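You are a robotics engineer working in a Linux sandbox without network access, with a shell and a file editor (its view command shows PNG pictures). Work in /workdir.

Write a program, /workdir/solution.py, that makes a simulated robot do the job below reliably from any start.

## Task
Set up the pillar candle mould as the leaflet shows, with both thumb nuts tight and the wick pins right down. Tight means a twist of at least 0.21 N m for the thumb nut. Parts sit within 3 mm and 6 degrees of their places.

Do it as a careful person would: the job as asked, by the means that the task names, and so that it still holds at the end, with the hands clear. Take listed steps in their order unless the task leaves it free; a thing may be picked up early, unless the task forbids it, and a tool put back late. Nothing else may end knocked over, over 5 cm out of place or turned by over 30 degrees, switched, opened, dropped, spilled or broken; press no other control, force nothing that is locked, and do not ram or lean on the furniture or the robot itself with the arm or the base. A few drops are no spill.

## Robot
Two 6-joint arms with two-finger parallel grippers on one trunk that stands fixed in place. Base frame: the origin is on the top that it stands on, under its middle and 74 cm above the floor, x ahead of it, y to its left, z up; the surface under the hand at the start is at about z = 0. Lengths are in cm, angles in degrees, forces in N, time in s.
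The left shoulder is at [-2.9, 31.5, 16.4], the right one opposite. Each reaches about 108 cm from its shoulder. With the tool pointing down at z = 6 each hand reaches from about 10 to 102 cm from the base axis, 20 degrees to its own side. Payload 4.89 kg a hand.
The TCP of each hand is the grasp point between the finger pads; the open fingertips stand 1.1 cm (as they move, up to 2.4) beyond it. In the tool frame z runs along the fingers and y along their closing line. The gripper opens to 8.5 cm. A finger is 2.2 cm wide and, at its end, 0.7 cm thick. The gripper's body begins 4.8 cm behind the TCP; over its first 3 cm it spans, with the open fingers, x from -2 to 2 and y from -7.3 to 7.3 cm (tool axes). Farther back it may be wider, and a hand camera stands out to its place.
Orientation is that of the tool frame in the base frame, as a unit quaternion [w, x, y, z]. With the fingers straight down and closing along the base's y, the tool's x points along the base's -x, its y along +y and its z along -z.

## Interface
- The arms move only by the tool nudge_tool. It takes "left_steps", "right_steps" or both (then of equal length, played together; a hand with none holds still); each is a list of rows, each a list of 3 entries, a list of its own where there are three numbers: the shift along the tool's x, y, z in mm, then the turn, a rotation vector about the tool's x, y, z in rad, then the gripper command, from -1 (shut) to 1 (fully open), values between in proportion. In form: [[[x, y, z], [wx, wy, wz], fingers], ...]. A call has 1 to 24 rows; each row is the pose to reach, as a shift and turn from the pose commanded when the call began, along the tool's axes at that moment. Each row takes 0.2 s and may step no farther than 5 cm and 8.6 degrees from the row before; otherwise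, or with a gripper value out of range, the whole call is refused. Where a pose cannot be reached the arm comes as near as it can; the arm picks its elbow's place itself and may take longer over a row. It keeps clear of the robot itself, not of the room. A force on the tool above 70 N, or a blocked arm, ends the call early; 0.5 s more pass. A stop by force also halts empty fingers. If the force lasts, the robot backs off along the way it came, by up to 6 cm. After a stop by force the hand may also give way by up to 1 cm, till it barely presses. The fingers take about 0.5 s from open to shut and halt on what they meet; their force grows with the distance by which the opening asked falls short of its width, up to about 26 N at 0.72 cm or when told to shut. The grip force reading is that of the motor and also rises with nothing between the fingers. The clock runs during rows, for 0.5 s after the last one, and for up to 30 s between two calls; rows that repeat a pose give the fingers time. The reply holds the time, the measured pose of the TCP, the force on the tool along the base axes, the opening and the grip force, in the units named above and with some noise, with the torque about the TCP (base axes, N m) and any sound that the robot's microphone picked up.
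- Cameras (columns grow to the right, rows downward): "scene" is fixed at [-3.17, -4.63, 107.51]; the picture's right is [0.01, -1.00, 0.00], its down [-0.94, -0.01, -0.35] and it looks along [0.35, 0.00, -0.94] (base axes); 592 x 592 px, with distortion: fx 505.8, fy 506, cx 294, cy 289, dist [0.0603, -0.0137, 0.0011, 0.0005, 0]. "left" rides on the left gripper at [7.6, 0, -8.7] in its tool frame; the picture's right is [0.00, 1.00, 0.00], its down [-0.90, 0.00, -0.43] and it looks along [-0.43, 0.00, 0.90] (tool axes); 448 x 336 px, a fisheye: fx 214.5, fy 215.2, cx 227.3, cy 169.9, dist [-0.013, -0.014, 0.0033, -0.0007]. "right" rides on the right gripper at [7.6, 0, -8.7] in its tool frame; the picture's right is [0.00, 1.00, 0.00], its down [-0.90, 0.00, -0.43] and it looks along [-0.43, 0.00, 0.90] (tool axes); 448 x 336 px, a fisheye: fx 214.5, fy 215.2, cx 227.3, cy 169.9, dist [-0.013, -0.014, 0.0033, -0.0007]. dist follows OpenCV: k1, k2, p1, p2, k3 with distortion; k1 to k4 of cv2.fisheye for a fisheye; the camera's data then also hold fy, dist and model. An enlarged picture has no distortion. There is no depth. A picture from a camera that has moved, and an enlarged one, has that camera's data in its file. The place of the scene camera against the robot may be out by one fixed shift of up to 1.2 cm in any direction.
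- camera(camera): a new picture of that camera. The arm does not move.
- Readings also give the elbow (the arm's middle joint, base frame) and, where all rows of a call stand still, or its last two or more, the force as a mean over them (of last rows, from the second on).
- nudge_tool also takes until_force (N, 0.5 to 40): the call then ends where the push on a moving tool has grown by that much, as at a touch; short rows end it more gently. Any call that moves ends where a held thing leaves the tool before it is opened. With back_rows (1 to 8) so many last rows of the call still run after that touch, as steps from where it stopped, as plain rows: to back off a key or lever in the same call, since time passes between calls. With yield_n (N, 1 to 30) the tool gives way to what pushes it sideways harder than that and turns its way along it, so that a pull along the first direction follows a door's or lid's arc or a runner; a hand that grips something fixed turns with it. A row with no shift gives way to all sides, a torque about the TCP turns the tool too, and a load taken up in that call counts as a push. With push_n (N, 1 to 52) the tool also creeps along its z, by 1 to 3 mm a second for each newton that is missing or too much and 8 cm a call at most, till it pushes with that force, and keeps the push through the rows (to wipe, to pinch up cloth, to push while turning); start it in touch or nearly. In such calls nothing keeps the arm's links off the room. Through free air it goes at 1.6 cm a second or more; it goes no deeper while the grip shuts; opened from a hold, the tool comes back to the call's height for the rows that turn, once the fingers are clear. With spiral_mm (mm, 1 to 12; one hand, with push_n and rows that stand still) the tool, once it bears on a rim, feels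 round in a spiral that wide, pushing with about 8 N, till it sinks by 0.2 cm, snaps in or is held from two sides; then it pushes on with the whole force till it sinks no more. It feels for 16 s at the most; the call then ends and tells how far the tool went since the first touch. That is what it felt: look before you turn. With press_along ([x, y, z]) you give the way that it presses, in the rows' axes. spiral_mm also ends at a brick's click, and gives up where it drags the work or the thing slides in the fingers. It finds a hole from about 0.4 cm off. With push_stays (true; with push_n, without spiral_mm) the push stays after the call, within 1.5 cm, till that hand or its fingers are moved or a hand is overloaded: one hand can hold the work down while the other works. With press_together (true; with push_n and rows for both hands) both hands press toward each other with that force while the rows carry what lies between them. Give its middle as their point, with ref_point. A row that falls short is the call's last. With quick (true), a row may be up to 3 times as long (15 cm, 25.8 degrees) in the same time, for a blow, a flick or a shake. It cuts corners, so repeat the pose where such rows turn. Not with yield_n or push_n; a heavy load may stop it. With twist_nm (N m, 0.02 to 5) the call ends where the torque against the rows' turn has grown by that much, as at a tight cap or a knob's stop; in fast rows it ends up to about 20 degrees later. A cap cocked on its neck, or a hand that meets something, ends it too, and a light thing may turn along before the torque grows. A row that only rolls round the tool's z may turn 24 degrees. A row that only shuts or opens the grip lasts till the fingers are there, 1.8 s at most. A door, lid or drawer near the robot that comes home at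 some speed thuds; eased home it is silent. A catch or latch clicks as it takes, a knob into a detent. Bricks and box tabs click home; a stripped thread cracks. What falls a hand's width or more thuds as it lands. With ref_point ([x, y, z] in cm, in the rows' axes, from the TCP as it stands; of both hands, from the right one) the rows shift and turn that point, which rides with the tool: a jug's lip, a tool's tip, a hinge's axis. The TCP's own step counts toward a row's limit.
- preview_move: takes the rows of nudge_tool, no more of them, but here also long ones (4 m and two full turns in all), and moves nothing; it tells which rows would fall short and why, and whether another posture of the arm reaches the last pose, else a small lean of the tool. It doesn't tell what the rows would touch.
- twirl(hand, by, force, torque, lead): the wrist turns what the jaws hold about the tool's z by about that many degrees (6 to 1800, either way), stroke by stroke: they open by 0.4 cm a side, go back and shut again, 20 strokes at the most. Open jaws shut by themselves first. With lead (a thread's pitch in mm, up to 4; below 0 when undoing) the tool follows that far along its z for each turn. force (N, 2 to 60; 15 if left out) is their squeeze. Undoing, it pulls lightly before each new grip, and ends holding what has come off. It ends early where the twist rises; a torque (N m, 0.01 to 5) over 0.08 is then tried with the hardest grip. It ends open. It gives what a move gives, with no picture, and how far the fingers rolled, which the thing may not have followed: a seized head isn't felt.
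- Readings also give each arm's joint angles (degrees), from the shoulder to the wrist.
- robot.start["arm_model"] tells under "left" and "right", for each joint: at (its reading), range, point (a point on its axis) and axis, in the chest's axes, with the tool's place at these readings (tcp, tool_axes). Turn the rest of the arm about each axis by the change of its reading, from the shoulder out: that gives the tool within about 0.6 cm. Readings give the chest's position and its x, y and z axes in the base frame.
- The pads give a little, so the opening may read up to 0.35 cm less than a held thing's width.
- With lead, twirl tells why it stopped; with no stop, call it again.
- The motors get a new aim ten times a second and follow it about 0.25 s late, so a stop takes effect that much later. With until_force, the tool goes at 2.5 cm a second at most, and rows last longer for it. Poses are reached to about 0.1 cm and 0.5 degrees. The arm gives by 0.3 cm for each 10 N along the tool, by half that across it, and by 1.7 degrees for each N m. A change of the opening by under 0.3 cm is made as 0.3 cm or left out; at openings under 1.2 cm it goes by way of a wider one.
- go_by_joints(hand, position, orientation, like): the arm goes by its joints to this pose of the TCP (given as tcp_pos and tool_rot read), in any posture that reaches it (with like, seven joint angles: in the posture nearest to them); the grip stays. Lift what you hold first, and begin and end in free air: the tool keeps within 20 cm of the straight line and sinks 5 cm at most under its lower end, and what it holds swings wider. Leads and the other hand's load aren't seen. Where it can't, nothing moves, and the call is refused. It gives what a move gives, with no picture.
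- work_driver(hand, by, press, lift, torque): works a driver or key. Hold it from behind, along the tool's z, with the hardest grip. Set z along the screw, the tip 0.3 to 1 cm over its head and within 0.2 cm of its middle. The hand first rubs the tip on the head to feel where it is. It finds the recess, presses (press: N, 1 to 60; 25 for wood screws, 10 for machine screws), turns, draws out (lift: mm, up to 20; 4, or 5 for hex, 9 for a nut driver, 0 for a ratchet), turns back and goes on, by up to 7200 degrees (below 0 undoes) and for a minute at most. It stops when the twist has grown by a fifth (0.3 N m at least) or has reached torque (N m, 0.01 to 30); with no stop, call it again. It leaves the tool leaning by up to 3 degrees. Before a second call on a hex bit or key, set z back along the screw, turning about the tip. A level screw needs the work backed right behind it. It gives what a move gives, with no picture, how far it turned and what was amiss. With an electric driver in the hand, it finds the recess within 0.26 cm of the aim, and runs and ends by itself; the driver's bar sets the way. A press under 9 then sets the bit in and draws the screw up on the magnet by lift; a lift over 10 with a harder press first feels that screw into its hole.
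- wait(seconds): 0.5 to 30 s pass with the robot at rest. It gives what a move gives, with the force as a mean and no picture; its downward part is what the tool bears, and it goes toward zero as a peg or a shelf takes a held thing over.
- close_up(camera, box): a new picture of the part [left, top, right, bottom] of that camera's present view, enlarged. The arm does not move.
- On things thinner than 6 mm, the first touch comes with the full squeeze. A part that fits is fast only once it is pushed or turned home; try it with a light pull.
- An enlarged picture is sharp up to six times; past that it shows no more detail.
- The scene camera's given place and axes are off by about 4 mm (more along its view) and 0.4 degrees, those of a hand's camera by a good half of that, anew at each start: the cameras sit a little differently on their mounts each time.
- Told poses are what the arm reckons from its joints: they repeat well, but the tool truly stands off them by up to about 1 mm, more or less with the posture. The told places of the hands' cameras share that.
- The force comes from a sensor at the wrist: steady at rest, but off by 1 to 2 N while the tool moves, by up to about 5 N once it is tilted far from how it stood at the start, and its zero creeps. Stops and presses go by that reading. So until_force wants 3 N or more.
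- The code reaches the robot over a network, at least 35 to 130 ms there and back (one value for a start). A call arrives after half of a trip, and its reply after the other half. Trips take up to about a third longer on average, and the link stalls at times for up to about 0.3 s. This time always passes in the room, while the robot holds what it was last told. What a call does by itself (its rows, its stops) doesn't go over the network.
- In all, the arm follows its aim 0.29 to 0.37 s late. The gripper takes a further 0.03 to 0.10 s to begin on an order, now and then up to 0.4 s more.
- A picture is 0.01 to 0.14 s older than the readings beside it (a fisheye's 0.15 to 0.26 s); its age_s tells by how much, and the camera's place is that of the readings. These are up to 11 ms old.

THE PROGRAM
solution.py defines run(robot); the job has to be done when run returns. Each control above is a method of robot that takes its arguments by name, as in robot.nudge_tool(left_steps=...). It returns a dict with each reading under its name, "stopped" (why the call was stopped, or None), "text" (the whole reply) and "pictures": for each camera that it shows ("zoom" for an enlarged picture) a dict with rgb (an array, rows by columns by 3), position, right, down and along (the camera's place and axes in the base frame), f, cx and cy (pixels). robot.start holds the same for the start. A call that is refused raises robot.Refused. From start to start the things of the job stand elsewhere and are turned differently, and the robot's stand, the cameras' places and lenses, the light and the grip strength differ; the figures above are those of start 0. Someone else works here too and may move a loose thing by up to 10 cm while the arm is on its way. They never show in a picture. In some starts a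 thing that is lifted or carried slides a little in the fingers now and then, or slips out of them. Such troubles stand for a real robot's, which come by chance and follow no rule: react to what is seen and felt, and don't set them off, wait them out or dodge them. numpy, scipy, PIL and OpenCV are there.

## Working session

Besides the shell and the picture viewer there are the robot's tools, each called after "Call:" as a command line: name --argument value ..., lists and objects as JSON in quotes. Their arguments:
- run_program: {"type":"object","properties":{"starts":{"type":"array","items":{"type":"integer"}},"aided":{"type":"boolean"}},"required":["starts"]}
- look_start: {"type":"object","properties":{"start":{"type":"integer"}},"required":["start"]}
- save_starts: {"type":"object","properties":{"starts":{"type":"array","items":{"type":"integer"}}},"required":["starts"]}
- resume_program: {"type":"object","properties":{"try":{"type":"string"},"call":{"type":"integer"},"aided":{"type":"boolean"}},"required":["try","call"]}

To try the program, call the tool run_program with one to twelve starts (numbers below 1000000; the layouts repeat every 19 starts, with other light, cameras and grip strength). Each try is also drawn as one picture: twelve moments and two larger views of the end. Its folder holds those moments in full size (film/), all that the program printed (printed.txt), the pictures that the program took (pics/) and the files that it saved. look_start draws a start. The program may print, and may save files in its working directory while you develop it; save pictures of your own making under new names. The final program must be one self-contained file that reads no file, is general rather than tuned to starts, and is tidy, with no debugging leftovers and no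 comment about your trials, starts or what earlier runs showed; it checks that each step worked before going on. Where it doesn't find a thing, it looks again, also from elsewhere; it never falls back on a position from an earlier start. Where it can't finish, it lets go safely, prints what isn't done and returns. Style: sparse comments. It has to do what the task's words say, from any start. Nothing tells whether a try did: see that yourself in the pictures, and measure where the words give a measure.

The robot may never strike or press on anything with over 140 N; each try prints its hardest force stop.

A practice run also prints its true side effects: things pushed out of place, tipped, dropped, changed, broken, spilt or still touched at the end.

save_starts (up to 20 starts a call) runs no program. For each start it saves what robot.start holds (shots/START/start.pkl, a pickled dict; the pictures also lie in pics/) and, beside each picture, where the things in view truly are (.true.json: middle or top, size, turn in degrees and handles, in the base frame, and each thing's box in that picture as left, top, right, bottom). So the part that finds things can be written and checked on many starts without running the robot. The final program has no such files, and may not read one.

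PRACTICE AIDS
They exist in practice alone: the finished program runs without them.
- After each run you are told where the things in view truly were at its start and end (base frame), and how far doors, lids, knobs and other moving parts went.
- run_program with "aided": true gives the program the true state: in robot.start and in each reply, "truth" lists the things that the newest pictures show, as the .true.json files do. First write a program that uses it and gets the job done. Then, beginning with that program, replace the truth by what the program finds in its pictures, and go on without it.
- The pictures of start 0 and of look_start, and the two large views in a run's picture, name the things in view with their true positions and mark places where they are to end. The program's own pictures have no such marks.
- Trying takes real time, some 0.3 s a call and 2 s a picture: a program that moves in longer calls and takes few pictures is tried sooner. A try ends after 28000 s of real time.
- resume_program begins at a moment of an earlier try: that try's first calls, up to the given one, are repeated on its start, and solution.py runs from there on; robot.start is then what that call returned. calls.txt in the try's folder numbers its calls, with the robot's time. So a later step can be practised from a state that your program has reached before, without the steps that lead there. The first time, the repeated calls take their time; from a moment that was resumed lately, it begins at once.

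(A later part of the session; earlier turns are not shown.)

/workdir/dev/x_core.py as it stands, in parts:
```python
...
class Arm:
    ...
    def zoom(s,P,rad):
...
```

View /tmp/a.png

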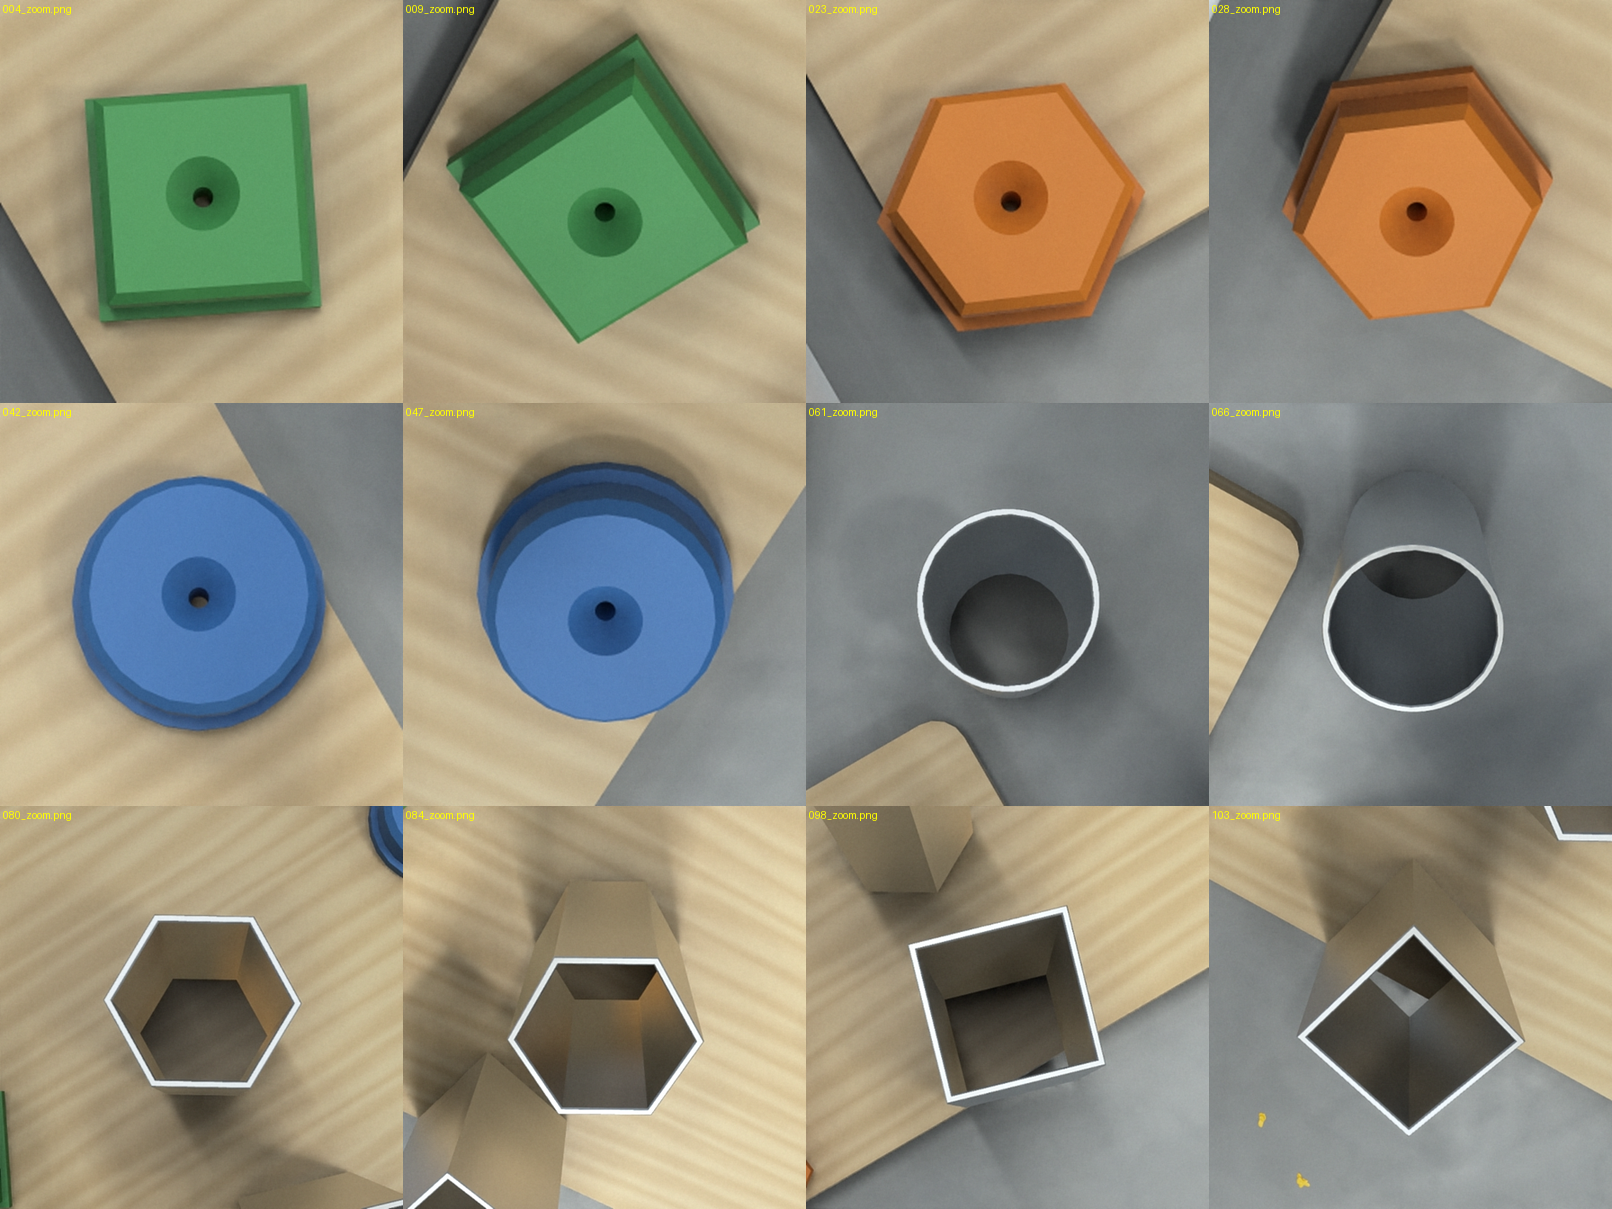

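View /tmp/b.png

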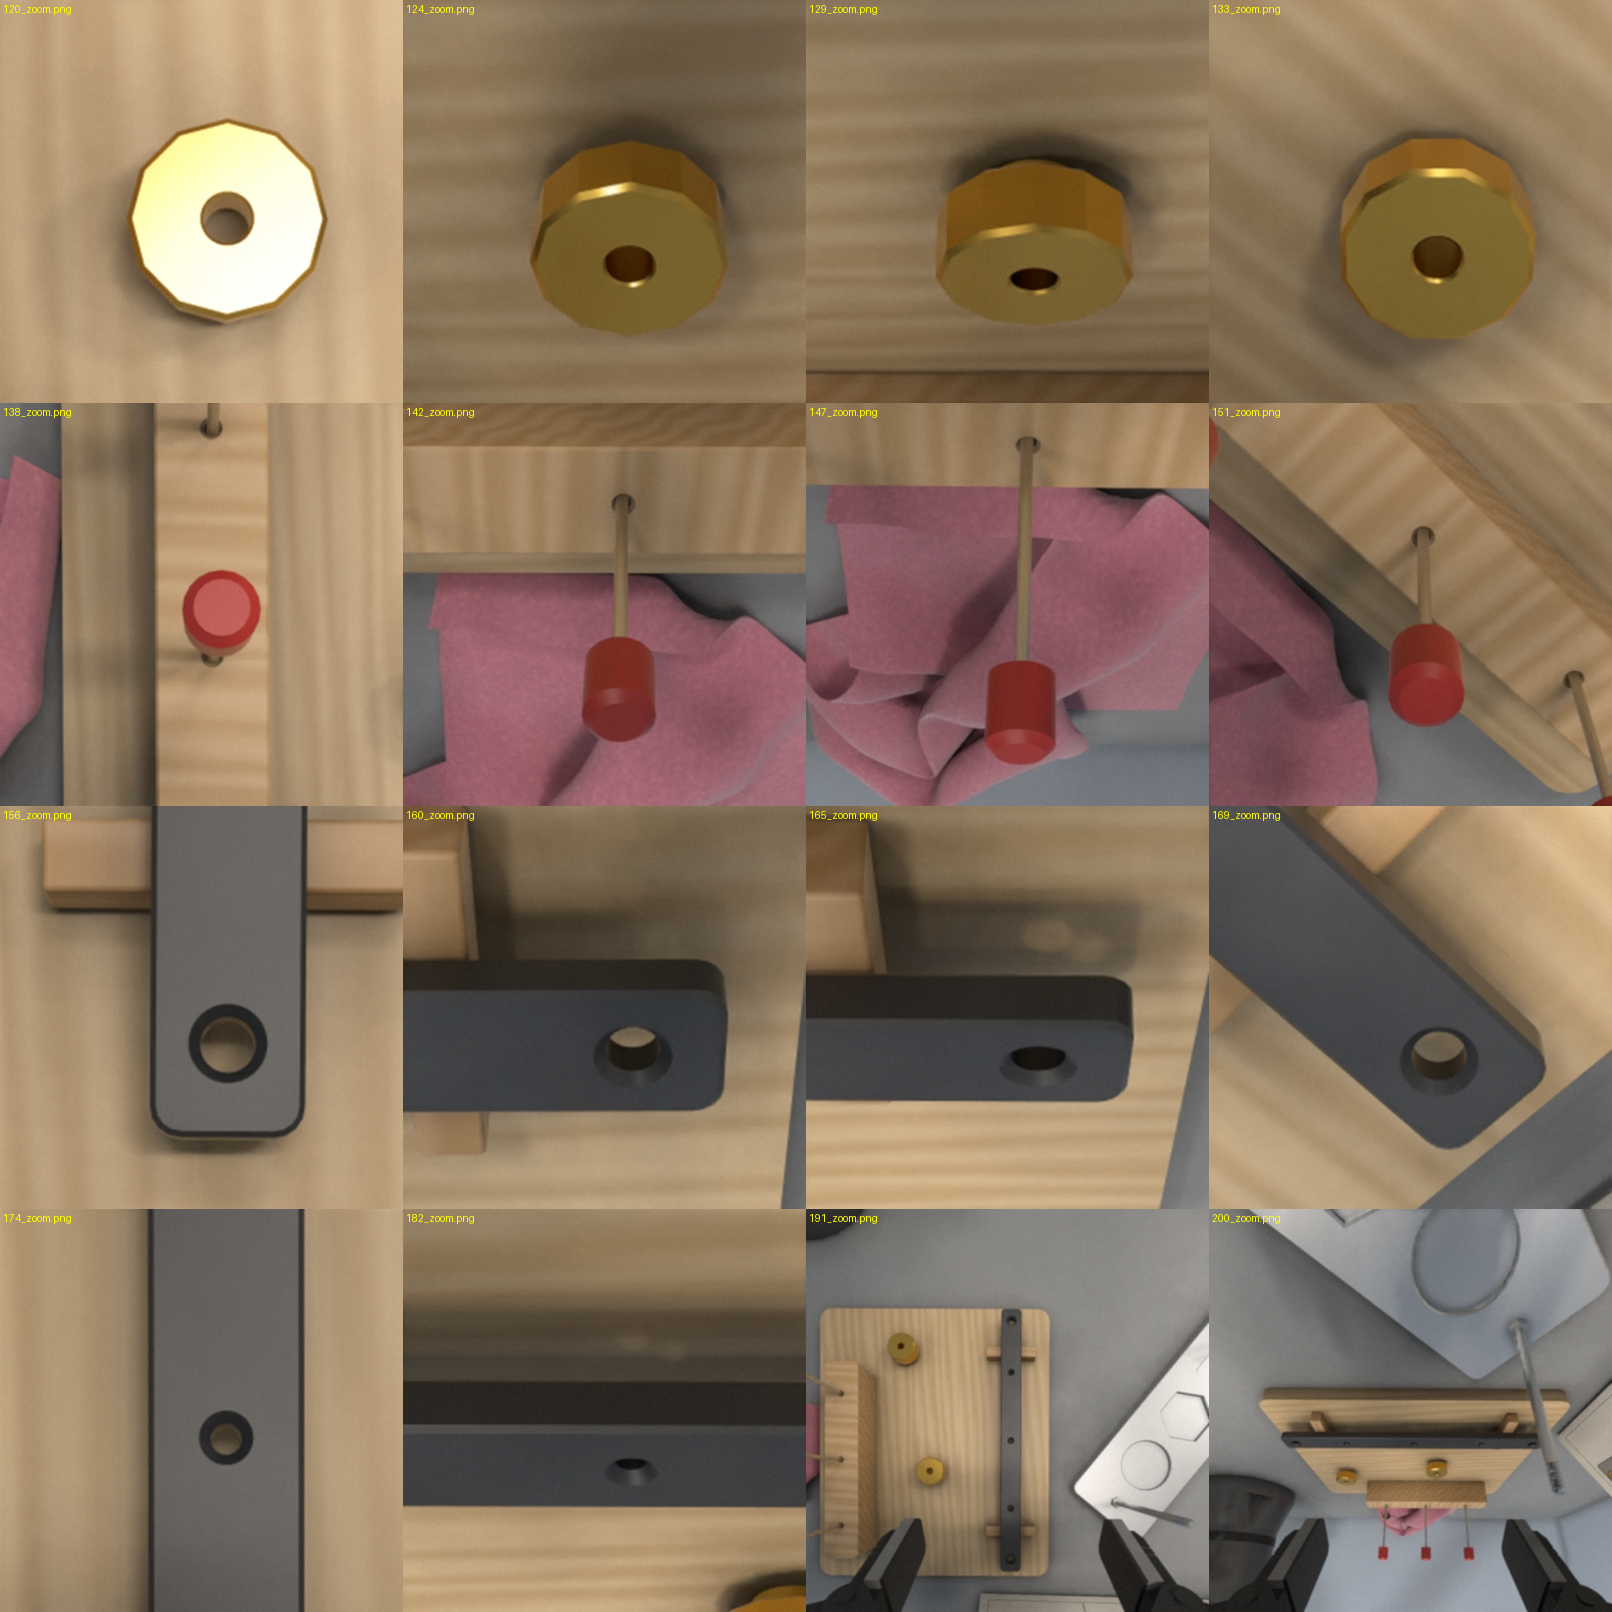

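```bash
cd /workdir/dev && cat > p0_geom.py <<'E'
import cv2
import numpy as np
from scipy.spatial import ConvexHull
from scipy.spatial.transform import Rotation

# Lengths are in cm, angles in degrees, poses are 4 x 4 matrices.

X, Y, Z = np.eye(3)
inv = np.linalg.inv
norm = np.linalg.norm


def unit(v):
    v = np.asarray(v, float)
    return v / (norm(v, axis=-1, keepdims=True) + 1e-12)


def pose(at=(0, 0, 0), axes=np.eye(3)):
    T = np.eye(4)
    T[:3, :3], T[:3, 3] = axes, at
    return T


def shift(x=0.0, y=0.0, z=0.0):
    return pose((x, y, z))


def turn(axis, degrees):
    return pose(axes=cv2.Rodrigues(unit(axis) * np.radians(degrees))[0])


def twist(d):
    """The pose made of a shift d[:3] and a rotation vector d[3:]."""
    return pose(d[:3], cv2.Rodrigues(np.array(d[3:], float))[0])


def untwist(T):
    return np.r_[T[:3, 3], Rotation.from_matrix(T[:3, :3]).as_rotvec()]


def apply(T, points):
    return points @ T[:3, :3].T + T[:3, 3]


def angle(a, b):
    return np.degrees(np.arccos(np.clip(np.dot(unit(a), unit(b)), -1, 1)))


def apart(A, B):
    """Distance and angle between two poses."""
    d = untwist(inv(A) @ B)
    return norm(d[:3]), np.degrees(norm(d[3:]))


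def heading(T):
    return np.degrees(np.arctan2(T[1, 0], T[0, 0]))


def about(T, motion):
    """T after a motion given in base axes about T's own origin."""
    return pose(T[:3, 3] + motion[:3, 3], motion[:3, :3] @ T[:3, :3])


def align(a, b):
    """The smallest turn that takes direction a to direction b."""
    axis = np.cross(a, b)
    if norm(axis) < 1e-9:
        axis = np.cross(a, (0.6, 0.48, 0.64))
    return turn(axis, angle(a, b))

E
cat > p1_shapes.py <<'E'

# ---------------------------------------------------------------- shapes

ROUND = 36


def polygon(sides):
    """Outline by half width, with flats facing along y."""
    a = (np.arange(sides) + 0.5) * 2 * np.pi / sides + np.pi / 2
    return lambda r: np.c_[np.cos(a), np.sin(a)] * r / np.cos(np.pi / sides)


def oblong(length, width, corner):
    """Outline of a rounded rectangle by its outward offset."""
    a = np.radians((np.arange(4)[:, None] * 90 + np.linspace(0, 90, 4)).ravel())
    signs = np.repeat([[1, 1], [-1, 1], [-1, -1], [1, -1]], 4, axis=0)
    centres = signs * [length / 2 - corner, width / 2 - corner]
    return lambda r: centres + np.c_[np.cos(a), np.sin(a)] * (corner + r)


class Hull:
    """A convex solid."""

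    def __init__(self, points):
        self.points = np.asarray(points, float)
        planes = np.unique(ConvexHull(self.points).equations.round(5), axis=0)
        self.normals, self.offsets = planes[:, :3], planes[:, 3]

    def distance(self, points):
        return (points @ self.normals.T + self.offsets).max(axis=-1)

    def hides(self, points, eye, grow):
        a = points @ self.normals.T + self.offsets - grow
        b = eye @ self.normals.T + self.offsets - grow
        t = a / np.where(np.abs(a - b) < 1e-9, 1e-9, a - b)
        enter = np.where(a > b, t, 0).max(axis=1).clip(0, None)
        leave = np.where(a < b, t, 1).min(axis=1).clip(None, 1)
        return enter < leave


def box(x, y, z):
    return Hull([(a, b, c) for a in x for b in y for c in z])


class Shape:
    """Samples along the edges of a thing, and convex solids that fill it."""

    def __init__(self, step):
        self.step = step
        self.rows = np.zeros((0, 15))
        self.hulls = []
        self.tags = []

    def edge(self, a, b, face1, face2, crease, weight, tag, step=None):
        n = max(1, round(norm(b - a) / (step or self.step)))
        points = a + (np.arange(n)[:, None] + 0.5) / n * (b - a)
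        share = min(1.0, norm(b - a) / n / self.step)
        rest = np.r_[unit(b - a), face1, face2, crease, weight * share, len(self.tags) + tag]
        self.rows = np.vstack([self.rows, np.c_[points, np.tile(rest, (n, 1))]])

    def loft(self, outline, profile, at=(0, 0), ends=(-Z, Z), solid=True, sides=1.0):
        """Sweep a profile of (radius, height, weight of that edge) round an outline."""
        rings = [np.c_[outline(r) + at, np.full(len(outline(r)), z)] for r, z, _ in profile]
        along = np.roll(rings[0], -1, axis=0) - rings[0]
        faces = [unit(np.cross(along, b - a)) for a, b in zip(rings, rings[1:])]
        caps = [np.tile(e, (len(along), 1)) for e in ends]
        beside = [caps[0], *faces, caps[1]]
        count = len(along)
        for i, ring in enumerate(rings):
            for k in range(count if profile[i][2] else 0):
                self.edge(ring[k], ring[(k + 1) % count], beside[i][k], beside[i + 1][k],
                          True, profile[i][2], i)
        for i, face in enumerate(faces):
            upright = abs(face[0, 2]) < 0.3 and profile[i + 1][1] - profile[i][1] > 0.3
            for k in range(count if upright and sides else 0):
                self.edge(rings[i][k], rings[i + 1][k], face[k - 1], face[k], count <= 6, sides, i)
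        self.tags += [(r, z, tuple(at)) for r, z, _ in profile]
        if solid:
            self.hulls.append(Hull(np.vstack(rings)))
        return self

    def hole(self, outline, radius, height, at=(0, 0), up=1, weight=1.0):
        return self.loft(outline, [(radius, height, weight)], at, (up * Z, up * Z), solid=False)

    def seen(self, eye):
        """The edge samples that an eye at this place (in the shape's frame) sees."""
        to_eye = eye - self.rows[:, :3]
        front1 = (self.rows[:, 6:9] * to_eye).sum(1) > 0
        front2 = (self.rows[:, 9:12] * to_eye).sum(1) > 0
        rows = self.rows[np.where(self.rows[:, 12] > 0, front1 | front2, front1 != front2)]
        for hull in self.hulls:
            rows = rows[~hull.hides(rows[:, :3], eye, -0.02)]
        return rows

E
cat > p3_vision.py <<'E'

# ---------------------------------------------------------------- pictures

class View:
    """A picture, its camera, and the solids (pose, hull) known to block its sight."""

    def __init__(self, picture, mount, blinds=()):
        self.picture, self.mount, self.blinds = picture, mount, list(blinds)
        axes = np.c_[picture["right"], picture["down"], picture["along"]]
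        self.told = pose(picture["position"], Rotation.from_matrix(axes).as_matrix())
        self.rgb = np.asarray(picture["rgb"])
        self.f = picture["f"]
        self.tone = np.log(cv2.GaussianBlur(self.rgb.astype(np.float32), (0, 0), 0.8) + 25)

    @property
    def camera(self):
        return self.told @ self.mount

    def lens(self, q):
        return lens(self.picture, q)

    def project(self, points):
        return self.lens(apply(inv(self.camera), points))

    def inside(self, uv, margin=4):
        h, w = self.rgb.shape[:2]
        return ((uv > margin) & (uv < [w - 1 - margin, h - 1 - margin])).all(axis=-1)

    def clear(self, points, blinds=()):
        """Which of these points are in the picture with nothing known in front."""
        ok = self.inside(self.project(points))
        for T, hull in [*self.blinds, *blinds]:
            if ok.any():
                back = inv(T)
                ok[ok] = ~hull.hides(apply(back, points[ok]), apply(back, self.camera[:3, 3]), 0.04)
        return ok

    def edges(self, uv, normal, reach, keep=6):
        """Offsets and strengths of the best edges along each normal."""
        s = np.arange(-reach - 2, reach + 3, dtype=np.float32)
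        lines = []
        for side in (-2.0, 0.0, 2.0):
            at = uv + side * normal[:, ::-1] * [1, -1]
            grid = (at[:, None] + s[None, :, None] * normal[:, None]).astype(np.float32)
            lines.append(cv2.remap(self.tone, grid, None, cv2.INTER_LINEAR,
                                   borderMode=cv2.BORDER_REPLICATE))
        mean = sum(lines) / 3
        g = norm(mean[:, 2:] - mean[:, :-2], axis=2) / 2
        cross = norm(lines[2] - lines[0], axis=2)[:, 2:-2] / 4
        a, b, c = g[:, :-2], g[:, 1:-1], g[:, 2:]
        sharp = np.clip(b - 1.5 * cross, 0, None)
        strength = np.where((b > a) & (b >= c), sharp ** 2 / (sharp ** 2 + EDGE ** 2), 0)
        offset = s[2:-2] + np.clip(0.5 * (a - c) / (a - 2 * b + c - 1e-9), -0.5, 0.5)
        best = np.argsort(-strength, axis=1)[:, :keep]
        return np.take_along_axis(offset, best, 1), np.take_along_axis(strength, best, 1)


EDGE = 0.025


def lens(picture, q):
    """Pixels of points given in the camera's frame."""
    if picture.get("model") == "fisheye":
        r = np.hypot(q[..., 0], q[..., 1]) + 1e-9
        t = np.arctan2(r, q[..., 2]).clip(0, 1.5)
        k = picture["dist"]
        scale = t * (1 + k[0] * t ** 2 + k[1] * t ** 4 + k[2] * t ** 6 + k[3] * t ** 8) / r
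    else:
        scale = 1 / np.maximum(q[..., 2], 1e-3)
    focal = [picture["f"], picture.get("fy", picture["f"])]
    return q[..., :2] * scale[..., None] * focal + [picture["cx"], picture["cy"]]


def trace(shape, T, view, reach, blinds=()):
    """Look for the edges of a shape at pose T: per sample, how its pixel moves across the edge
    with the shape's pose and with the camera's mount, and the edges that lie near."""
    camera = view.camera
    rows = shape.seen(apply(inv(T), camera[:3, 3]))
    rows = rows[view.clear(apply(T, rows[:, :3]), blinds)]
    if len(rows) < 4:
        return None
    world = apply(T, rows[:, :3])
    q = apply(inv(camera), world)
    uv = view.lens(q)
    slope = np.stack([(view.lens(q + 0.01 * e) - uv) / 0.01 for e in (X, Y, Z)], axis=2)
    tangent = np.einsum("nij,nj->ni", slope, rows[:, 3:6] @ (camera[:3, :3].T @ T[:3, :3]).T)
    scale = view.f / norm(q, axis=1)
    normal = unit(tangent[:, ::-1] * [1, -1])
    pull = np.einsum("ni,nij->nj", normal, slope)
    outward = pull @ camera[:3, :3].T
    pixels = int(np.clip(reach * np.median(scale), 3, 45))
    offset, strength = view.edges(uv, normal, pixels)
    return dict(rows=rows, uv=uv, normal=normal, offset=offset, strength=strength, pixels=pixels,
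                weight=rows[:, 13] * np.minimum(1, norm(tangent, axis=1) / scale),
                by_pose=np.c_[outward, np.cross(world - T[:3, 3], outward)],
                by_mount=-np.c_[pull, np.cross(q, pull)])


def agreement(miss, strength, width=1.2):
    return (strength * np.exp(-0.5 * (miss / width) ** 2)).max(axis=-1)


def settle(J, offset, strength, weight, spread, lean, chains, width):
    """The step d (in units of the prior's spread) that best lays the samples on edges.
    Several chains start from different guesses, as parallel edges give false optima."""
    J = (J * spread).astype(np.float32)
    offset, strength = offset.astype(np.float32), strength.astype(np.float32)
    d = np.random.default_rng(0).normal(size=(chains, len(spread))) * width / 1.5
    d /= np.maximum(np.sqrt((J ** 2).mean(0)), width / 1.5) * np.sqrt(len(spread) / 3)
    d[:2] = 0
    first = np.full(chains, max(1.5, width / 4))
    first[0] = max(1.5, width / 2)
    trust = 60 / max(weight.sum(), 60)
    for k in np.linspace(1, 0, 12):
        sigma = (first ** k * 0.9 ** (1 - k)).astype(np.float32)[:, None, None]
        miss = offset - (d.astype(np.float32) @ J.T)[:, :, None]
        near = strength * np.exp(-0.5 * (miss / sigma) ** 2)
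        near /= near.sum(2, keepdims=True) + 0.1
        w = near.sum(2) * weight * trust / sigma[:, 0] ** 2
        b = ((near * offset).sum(2) * weight * trust / sigma[:, 0] ** 2) @ J - lean
        A = (w[:, None] * J.T) @ J + np.eye(len(spread))
        d = np.linalg.solve(A, b[:, :, None])[:, :, 0]
    gain = agreement(offset - (d @ J.T)[:, :, None], strength) @ weight * trust
    return d[np.argmax(gain - 0.25 * ((d + lean) ** 2).sum(1))] * spread


def stack(traces, *keys):
    return [np.concatenate([t[k] for t in traces]) for k in keys]


def fit(shape, T, views, spread, reaches=(0.6, 0.25, 0.1), blinds=(), chains=24):
    """Fit a shape's pose to the edges in these views. spread is the doubt of the guess T
    (three shifts in cm and three turns in degrees, base axes). Gives the pose and a score."""
    spread = np.maximum(np.r_[spread[:3], np.radians(spread[3:])], 1e-5)
    moved = np.zeros(6)
    for reach in reaches:
        traces = [t for t in (trace(shape, T, v, reach, blinds) for v in views) if t]
        if not traces:
            return T, 0.0
        d = settle(*stack(traces, "by_pose", "offset", "strength", "weight"), spread,
                   moved / spread, chains, np.mean([t["pixels"] for t in traces]))
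        T, moved = about(T, twist(d)), moved + d
    return T, score(shape, T, views, blinds)


def score(shape, T, views, blinds=()):
    """The share of the shape's visible edges that the pictures bear out."""
    traces = [t for t in (trace(shape, T, v, 0, blinds) for v in views) if t]
    if not traces:
        return 0.0
    offset, strength, weight = stack(traces, "offset", "strength", "weight")
    return float(agreement(offset, strength) @ weight / (weight.sum() + 3))

E
cat > dbg.py <<'E'
import cv2,numpy as np,json,glob
from PIL import Image
def loadpic(f):
    d=json.load(open(f[:-4]+'.json'));d['rgb']=np.array(Image.open(f).convert('RGB'));return d
def overlay(S,view,items,k=2):
    im=cv2.resize(view.rgb,None,fx=k,fy=k,interpolation=cv2.INTER_CUBIC)
    for shape,T in items:
        t=S.trace(shape,T,view,0)
        if not t: continue
        a=S.agreement(t['offset'],t['strength'])
        for p,s in zip(t['uv'],a):
            cv2.circle(im,(int(((p[0]+.5)*k-.5)*16),int(((p[1]+.5)*k-.5)*16)),16,(0,255,0) if s>.4 else (255,0,0),-1,cv2.LINE_AA,4)
    return im
def sheet(ims,out,cols=3):
    h=max(i.shape[0] for i in ims);w=max(i.shape[1] for i in ims);rows=(len(ims)+cols-1)//cols
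    W=np.zeros((h*rows,w*cols,3),np.uint8)
    for j,im in enumerate(ims): W[j//cols*h:j//cols*h+im.shape[0],j%cols*w:j%cols*w+im.shape[1]]=im
    Image.fromarray(W).save(out)
E
cat > m1.py <<'E'
import types,pickle,sys
S=types.ModuleType('S');exec(''.join(open(f).read() for f in ['p0_geom.py','p1_shapes.py','p3_vision.py']),S.__dict__)
globals().update({k:v for k,v in S.__dict__.items() if not k.startswith('__')})
from dbg import *
np.set_printoptions(precision=3,suppress=True,linewidth=150)
C=polygon(ROUND)
def base(top=1.4,pitch=6.6,stud=11.6):
    s=Shape(0.5).loft(oblong(27,9,0.8),[(0,0,.5),(0,top,1)])
    for n,r,x in [(ROUND,2.6,pitch),(6,2.4,0),(4,2.3,-pitch)]:
        s.hole(polygon(n),r,top,(x,0))
    s.step=.2
    for x in(-stud,stud):
        s.loft(C,[(.3,top+.6,0),(.3,12.1,0),(.19,12.4,1)],(x,0))
    return s
mount=np.eye(4)
V=[View(loadpic(f),mount) for f in sorted(glob.glob('../runs/004_start0/pics/*zoom.png'))]
s=base();T=shift(33,-1.2)@turn(Z,141+180)
for v in V[:1]+V[6:7]+V[12:13]:
    print(score(s,T,[v]),score(s,T@turn(Z,180),[v]))
    T1,sc=fit(s,T,[v],[.5,.5,.5,.3,.3,2]);print(sc,untwist(T1))
sheet([overlay(S,v,[(s,fit(s,T,[v],[.5,.5,.5,.3,.3,2])[0])]) for v in (V[0],V[1],V[8],V[12])],'/tmp/a.png',2)
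E
time python3 m1.py
```

```text
0.37687806325807555 0.31552926365201406
0.7736260534791696 [32.861 -1.409  0.138  0.001  0.001 -0.685]
0.36100939038025703 0.30701621211359187
0.7940168872947021 [32.848 -1.427  0.185 -0.001  0.001 -0.685]
0.5184077742358626 0.4405526447958011
0.8112720899456058 [32.763 -1.148  0.169  0.     0.    -0.683]
real	0m2.921s
user	0m2.771s
sys	0m0.209s
```

View /tmp/a.png

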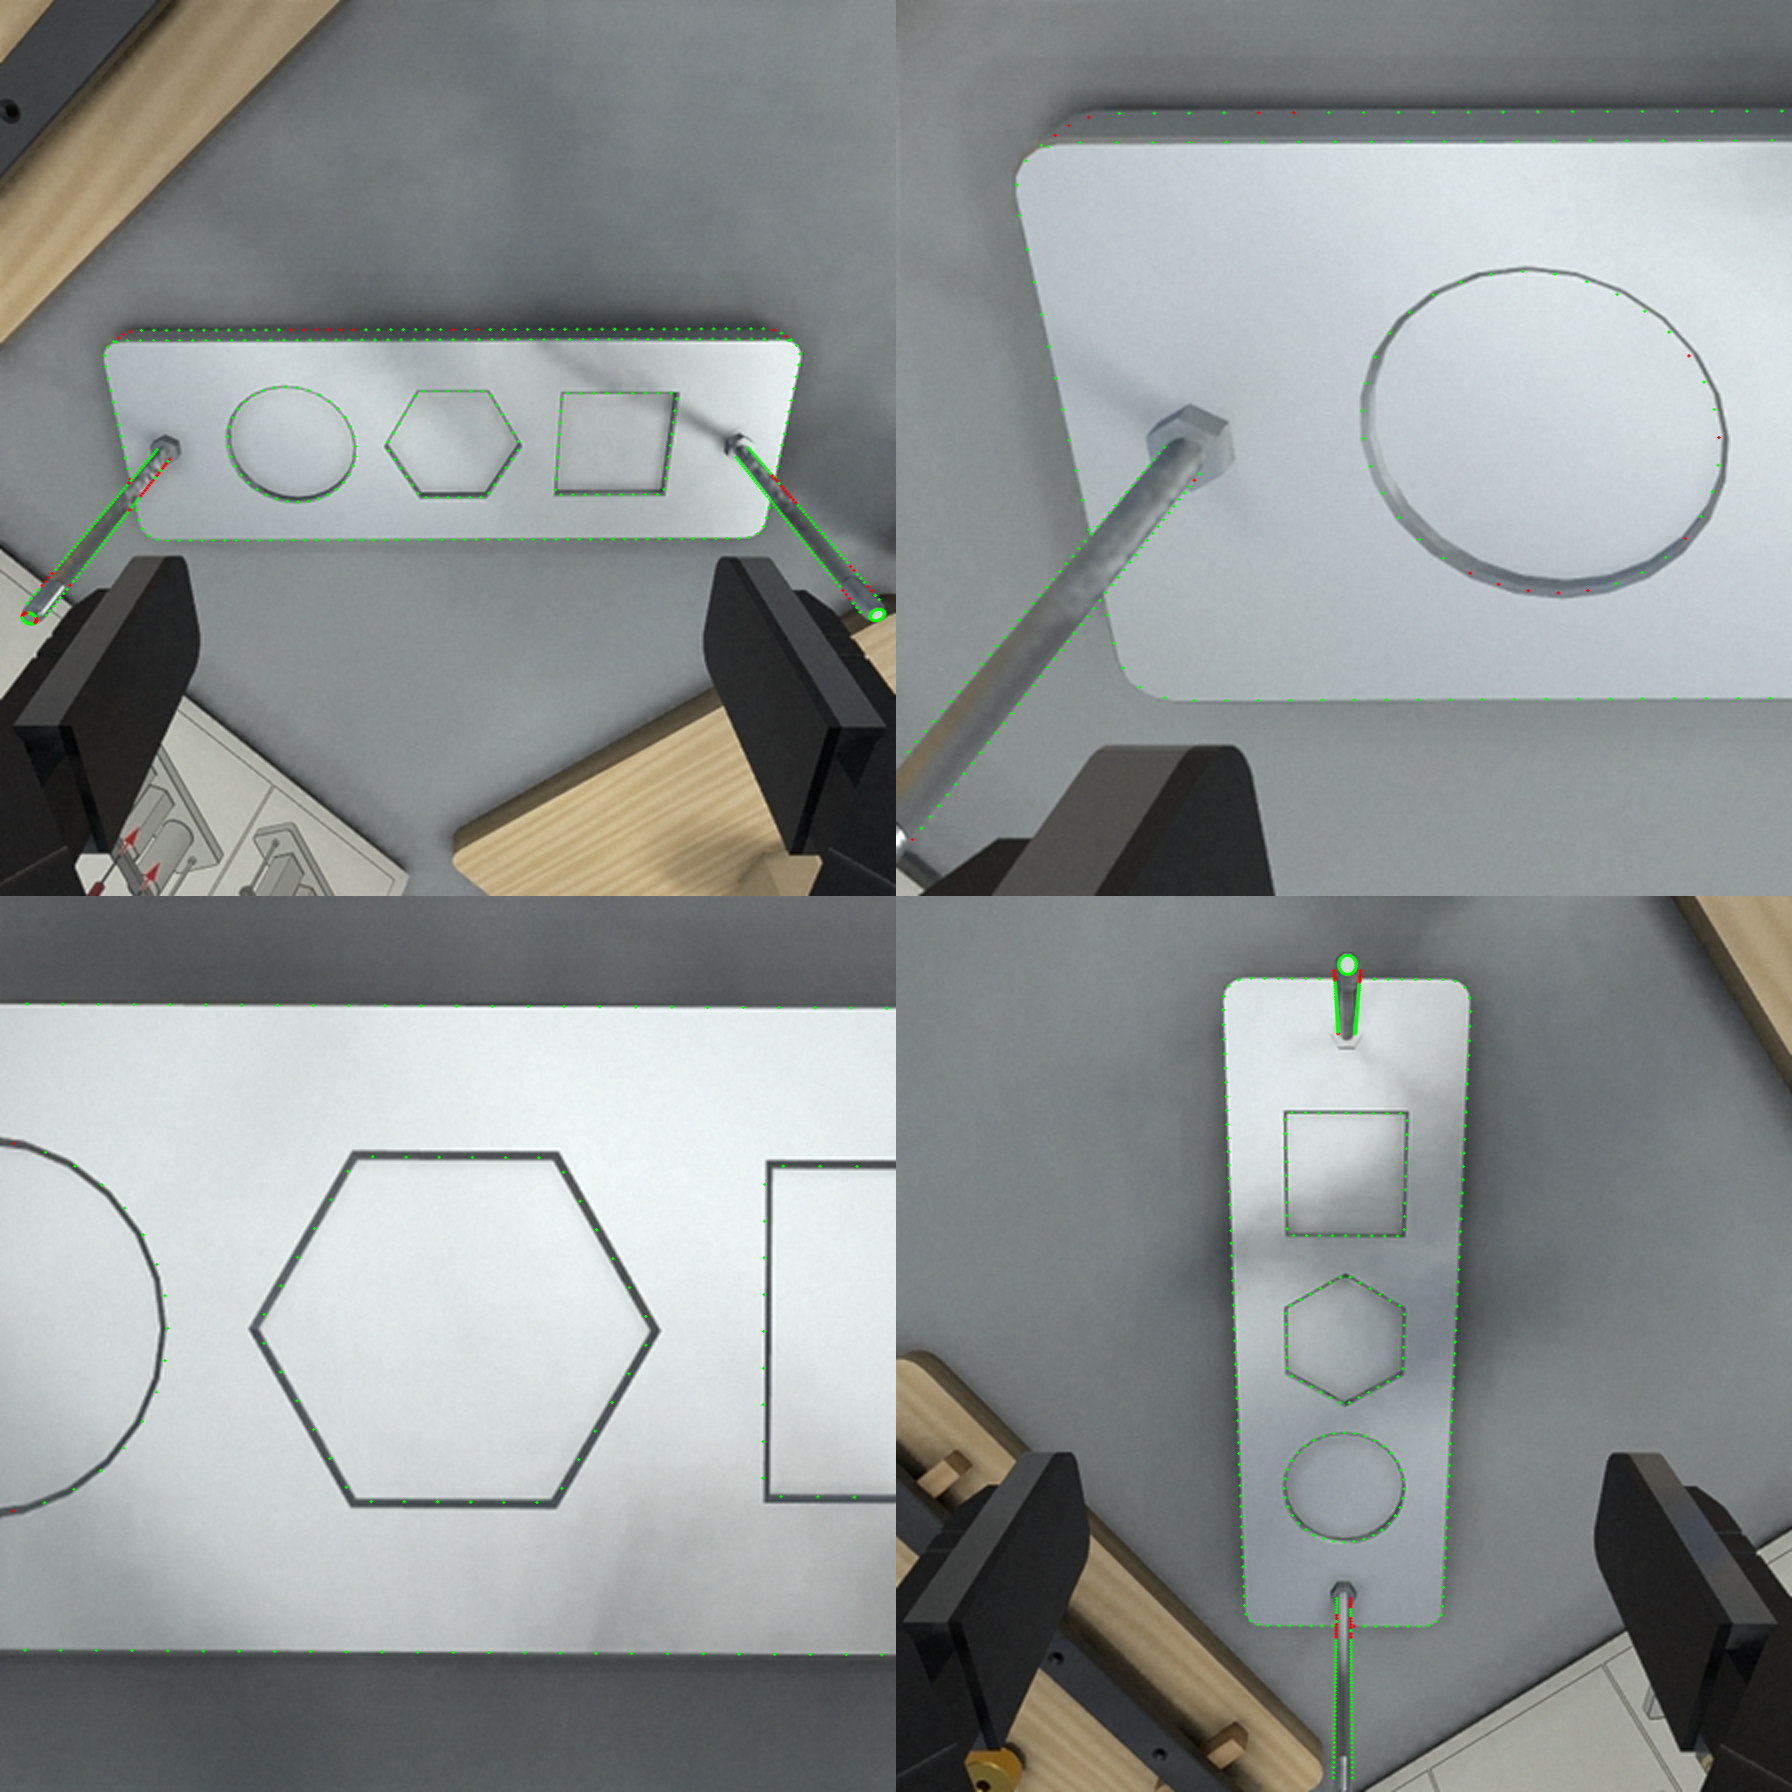

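```bash
cd /workdir/dev && cat > m2.py <<'E'
import types,pickle,sys
S=types.ModuleType('S');exec(''.join(open(f).read() for f in ['p0_geom.py','p1_shapes.py','p3_vision.py']),S.__dict__)
globals().update({k:v for k,v in S.__dict__.items() if not k.startswith('__')})
from dbg import *
np.set_printoptions(precision=3,suppress=True,linewidth=150)
C=polygon(ROUND)
def dimfit(build,par,groups,T0,iters=8,sig0=2.5,spread=(.4,.4,.4,1,1,3)):
    names=list(par);Ts=[T0]*len(groups)
    for it in range(iters):
        s=build(**par);sig=max(1.0,sig0*0.75**it)
        Ts=[fit(s,T,g,spread if it==0 else [.05,.05,.05,.3,.3,.3],(0.6,.25,.1) if it==0 else (.05,))[0] for T,g in zip(Ts,groups)]
        s.rows=np.c_[s.rows,np.arange(len(s.rows))]
        dP=[]
        for n in names:
            s2=build(**{**par,n:par[n]+1e-4});assert len(s2.rows)==len(s.rows),n
            dP.append((s2.rows[:,:3]-s.rows[:,:3])/1e-4)
        dP=np.array(dP);D=len(names)+6*len(groups);A=np.diag([1/.1**2]*len(names)+[1/.1**2,1/.1**2,1/.1**2,1/.01**2,1/.01**2,1/.01**2]*len(groups));b=np.zeros(D)
        for gi,(T,g) in enumerate(zip(Ts,groups)):
            for v in g:
                t=trace(s,T,v,.15)
                if not t: continue
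                idx=t['rows'][:,15].astype(int);J=np.zeros((len(idx),D))
                J[:,:len(names)]=np.einsum('pnj,nj->np',dP[:,idx]@T[:3,:3].T,t['by_pose'][:,:3]);J[:,len(names)+6*gi:][:,:6]=t['by_pose']
                near=t['strength']*np.exp(-.5*(t['offset']/sig)**2);near/=near.sum(1,keepdims=True)+.1
                w=near.sum(1)*t['weight'];A+=J.T@(J*w[:,None]);b+=J.T@((near*t['offset']).sum(1)*t['weight'])
        d=np.linalg.solve(A,b)
        par={n:par[n]+d[i] for i,n in enumerate(names)};Ts=[about(T,twist(d[len(names)+6*i:][:6])) for i,T in enumerate(Ts)]
    sd=np.sqrt(np.diag(np.linalg.inv(A)))
    print(', '.join(f'{n}={par[n]:.3f}({sd[i]*1000:.0f})' for i,n in enumerate(names)));s=build(**par)
    print([round(score(s,T,g),2) for T,g in zip(Ts,groups)],np.mean([T[:3,3] for T in Ts],0))
    return s,Ts
def base(top,pitch,stud,r0,r6,r4,ch,chz,dep,corner,w,tip,sr,stop):
    s=Shape(0.3).loft(oblong(27,w,corner),[(0,0,.5),(0,top,1)])
    for n,r,x in [(ROUND,r0,pitch),(6,r6,0),(4,r4,-pitch)]:
        s.loft(polygon(n),[(r+ch,top,1),(r,top-chz,1),(r,top-dep,1)],(x,0),(Z,Z),False)
    s.step=.11
    for x in(-stud,stud):
        s.loft(C,[(sr,top+.6,0),(sr,12.1,0),(tip,stop,1)],(x,0))
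    return s
mount=np.eye(4)
if __name__=='__main__':
  V=[View(loadpic(f),mount) for f in sorted(glob.glob('../runs/004_start0/pics/*zoom.png'))]
  G=[V[1:6],V[7:12],V[13:18]]
  s,Ts=dimfit(base,dict(top=1.4,pitch=6.6,stud=11.6,r0=2.55,r6=2.35,r4=2.25,ch=.1,chz=.1,dep=.41,corner=.8,w=9,tip=.19,sr=.3,stop=12.4),G,shift(33,-1.2)@turn(Z,141+180),12)
  sheet([overlay(S,G[i][j],[(s,Ts[i])]) for i,j in ((0,0),(0,2),(1,1),(0,4))],'/tmp/a.png',2)
  log=pickle.load(open('../runs/005_start0/log.pkl','rb'))
  def views(n): return [[View(z,mount)] for a,b,z in log if a==n]
  ims=[]
  for name,n,r,at,yaw in [('sq seal',4,2.2,(46.3,31.3,1.4),-116),('hex seal',6,2.3,(47.6,40.6,1.4),97),('round seal',ROUND,2.5,(24.1,29.5,1.4),0)]:
    def seal(fl,plug,top,chz,fun,h):
        s=Shape(.15).loft(polygon(n),[(r,0,.5),(r,fl,1)]).loft(polygon(n),[(plug,fl,.5),(plug,chz,1),(top,h,1)],ends=(Z,Z))
        return s.hole(C,fun,h)
    G=views(name);s,Ts=dimfit(seal,dict(fl=.41,plug=r-.2,top=r-.4,chz=1.5,fun=.66,h=1.8),G,pose(at)@turn(Z,yaw),12,4)
    ims.append(overlay(S,G[1][0],[(s,Ts[1])],1.5))
  for name,n,r,at,yaw in [('sq tube',4,2.2,(36.2,41,1.4),164),('hex tube',6,2.3,(35.7,32.2,1.4),149),('round tube',ROUND,2.5,(18.4,17.1,0),0)]:
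    def tube(rin,h):
        return Shape(.21).loft(polygon(n),[(r,0,1),(r,h,1)]).hole(polygon(n),rin,h)
    G=views(name);s,Ts=dimfit(tube,dict(rin=r-.15,h=8.5),G,pose(at)@turn(Z,yaw),8,3)
    ims.append(overlay(S,G[1][0],[(s,Ts[1])],1.5))
  sheet(ims,'/tmp/b.png',3)
E
time python3 m2.py
```

```text
top=1.565(15), pitch=6.635(2), stud=11.662(4), r0=2.543(50), r6=2.355(50), r4=2.254(50), ch=0.102(50), chz=0.100(100), dep=0.410(100), corner=0.703(12), w=8.912(3), tip=0.202(2), sr=0.278(1), stop=12.453(15)
[0.86, 0.85, 0.87] [32.833 -1.328  0.025]Traceback (most recent call last):
  File "/workdir/dev/m2.py", line 53, in <module>
    G=views(name);s,Ts=dimfit(seal,dict(fl=.41,plug=r-.2,top=r-.4,chz=1.5,fun=.66,h=1.8),G,pose(at)@turn(Z,yaw),12,4)
                       ~~~~~~^^^^^^^^^^^^^^^^^^^^^^^^^^^^^^^^^^^^^^^^^^^^^^^^^^^^^^^^^^^^^^^^^^^^^^^^^^^^^^^^^^^^^^^^
  File "/workdir/dev/m2.py", line 15, in dimfit
    s2=build(**{**par,n:par[n]+1e-4});assert len(s2.rows)==len(s.rows),n
                                             ^^^^^^^^^^^^^^^^^^^^^^^^^
AssertionError: top

real	0m10.165s
user	0m10.134s
sys	0m0.177s
```

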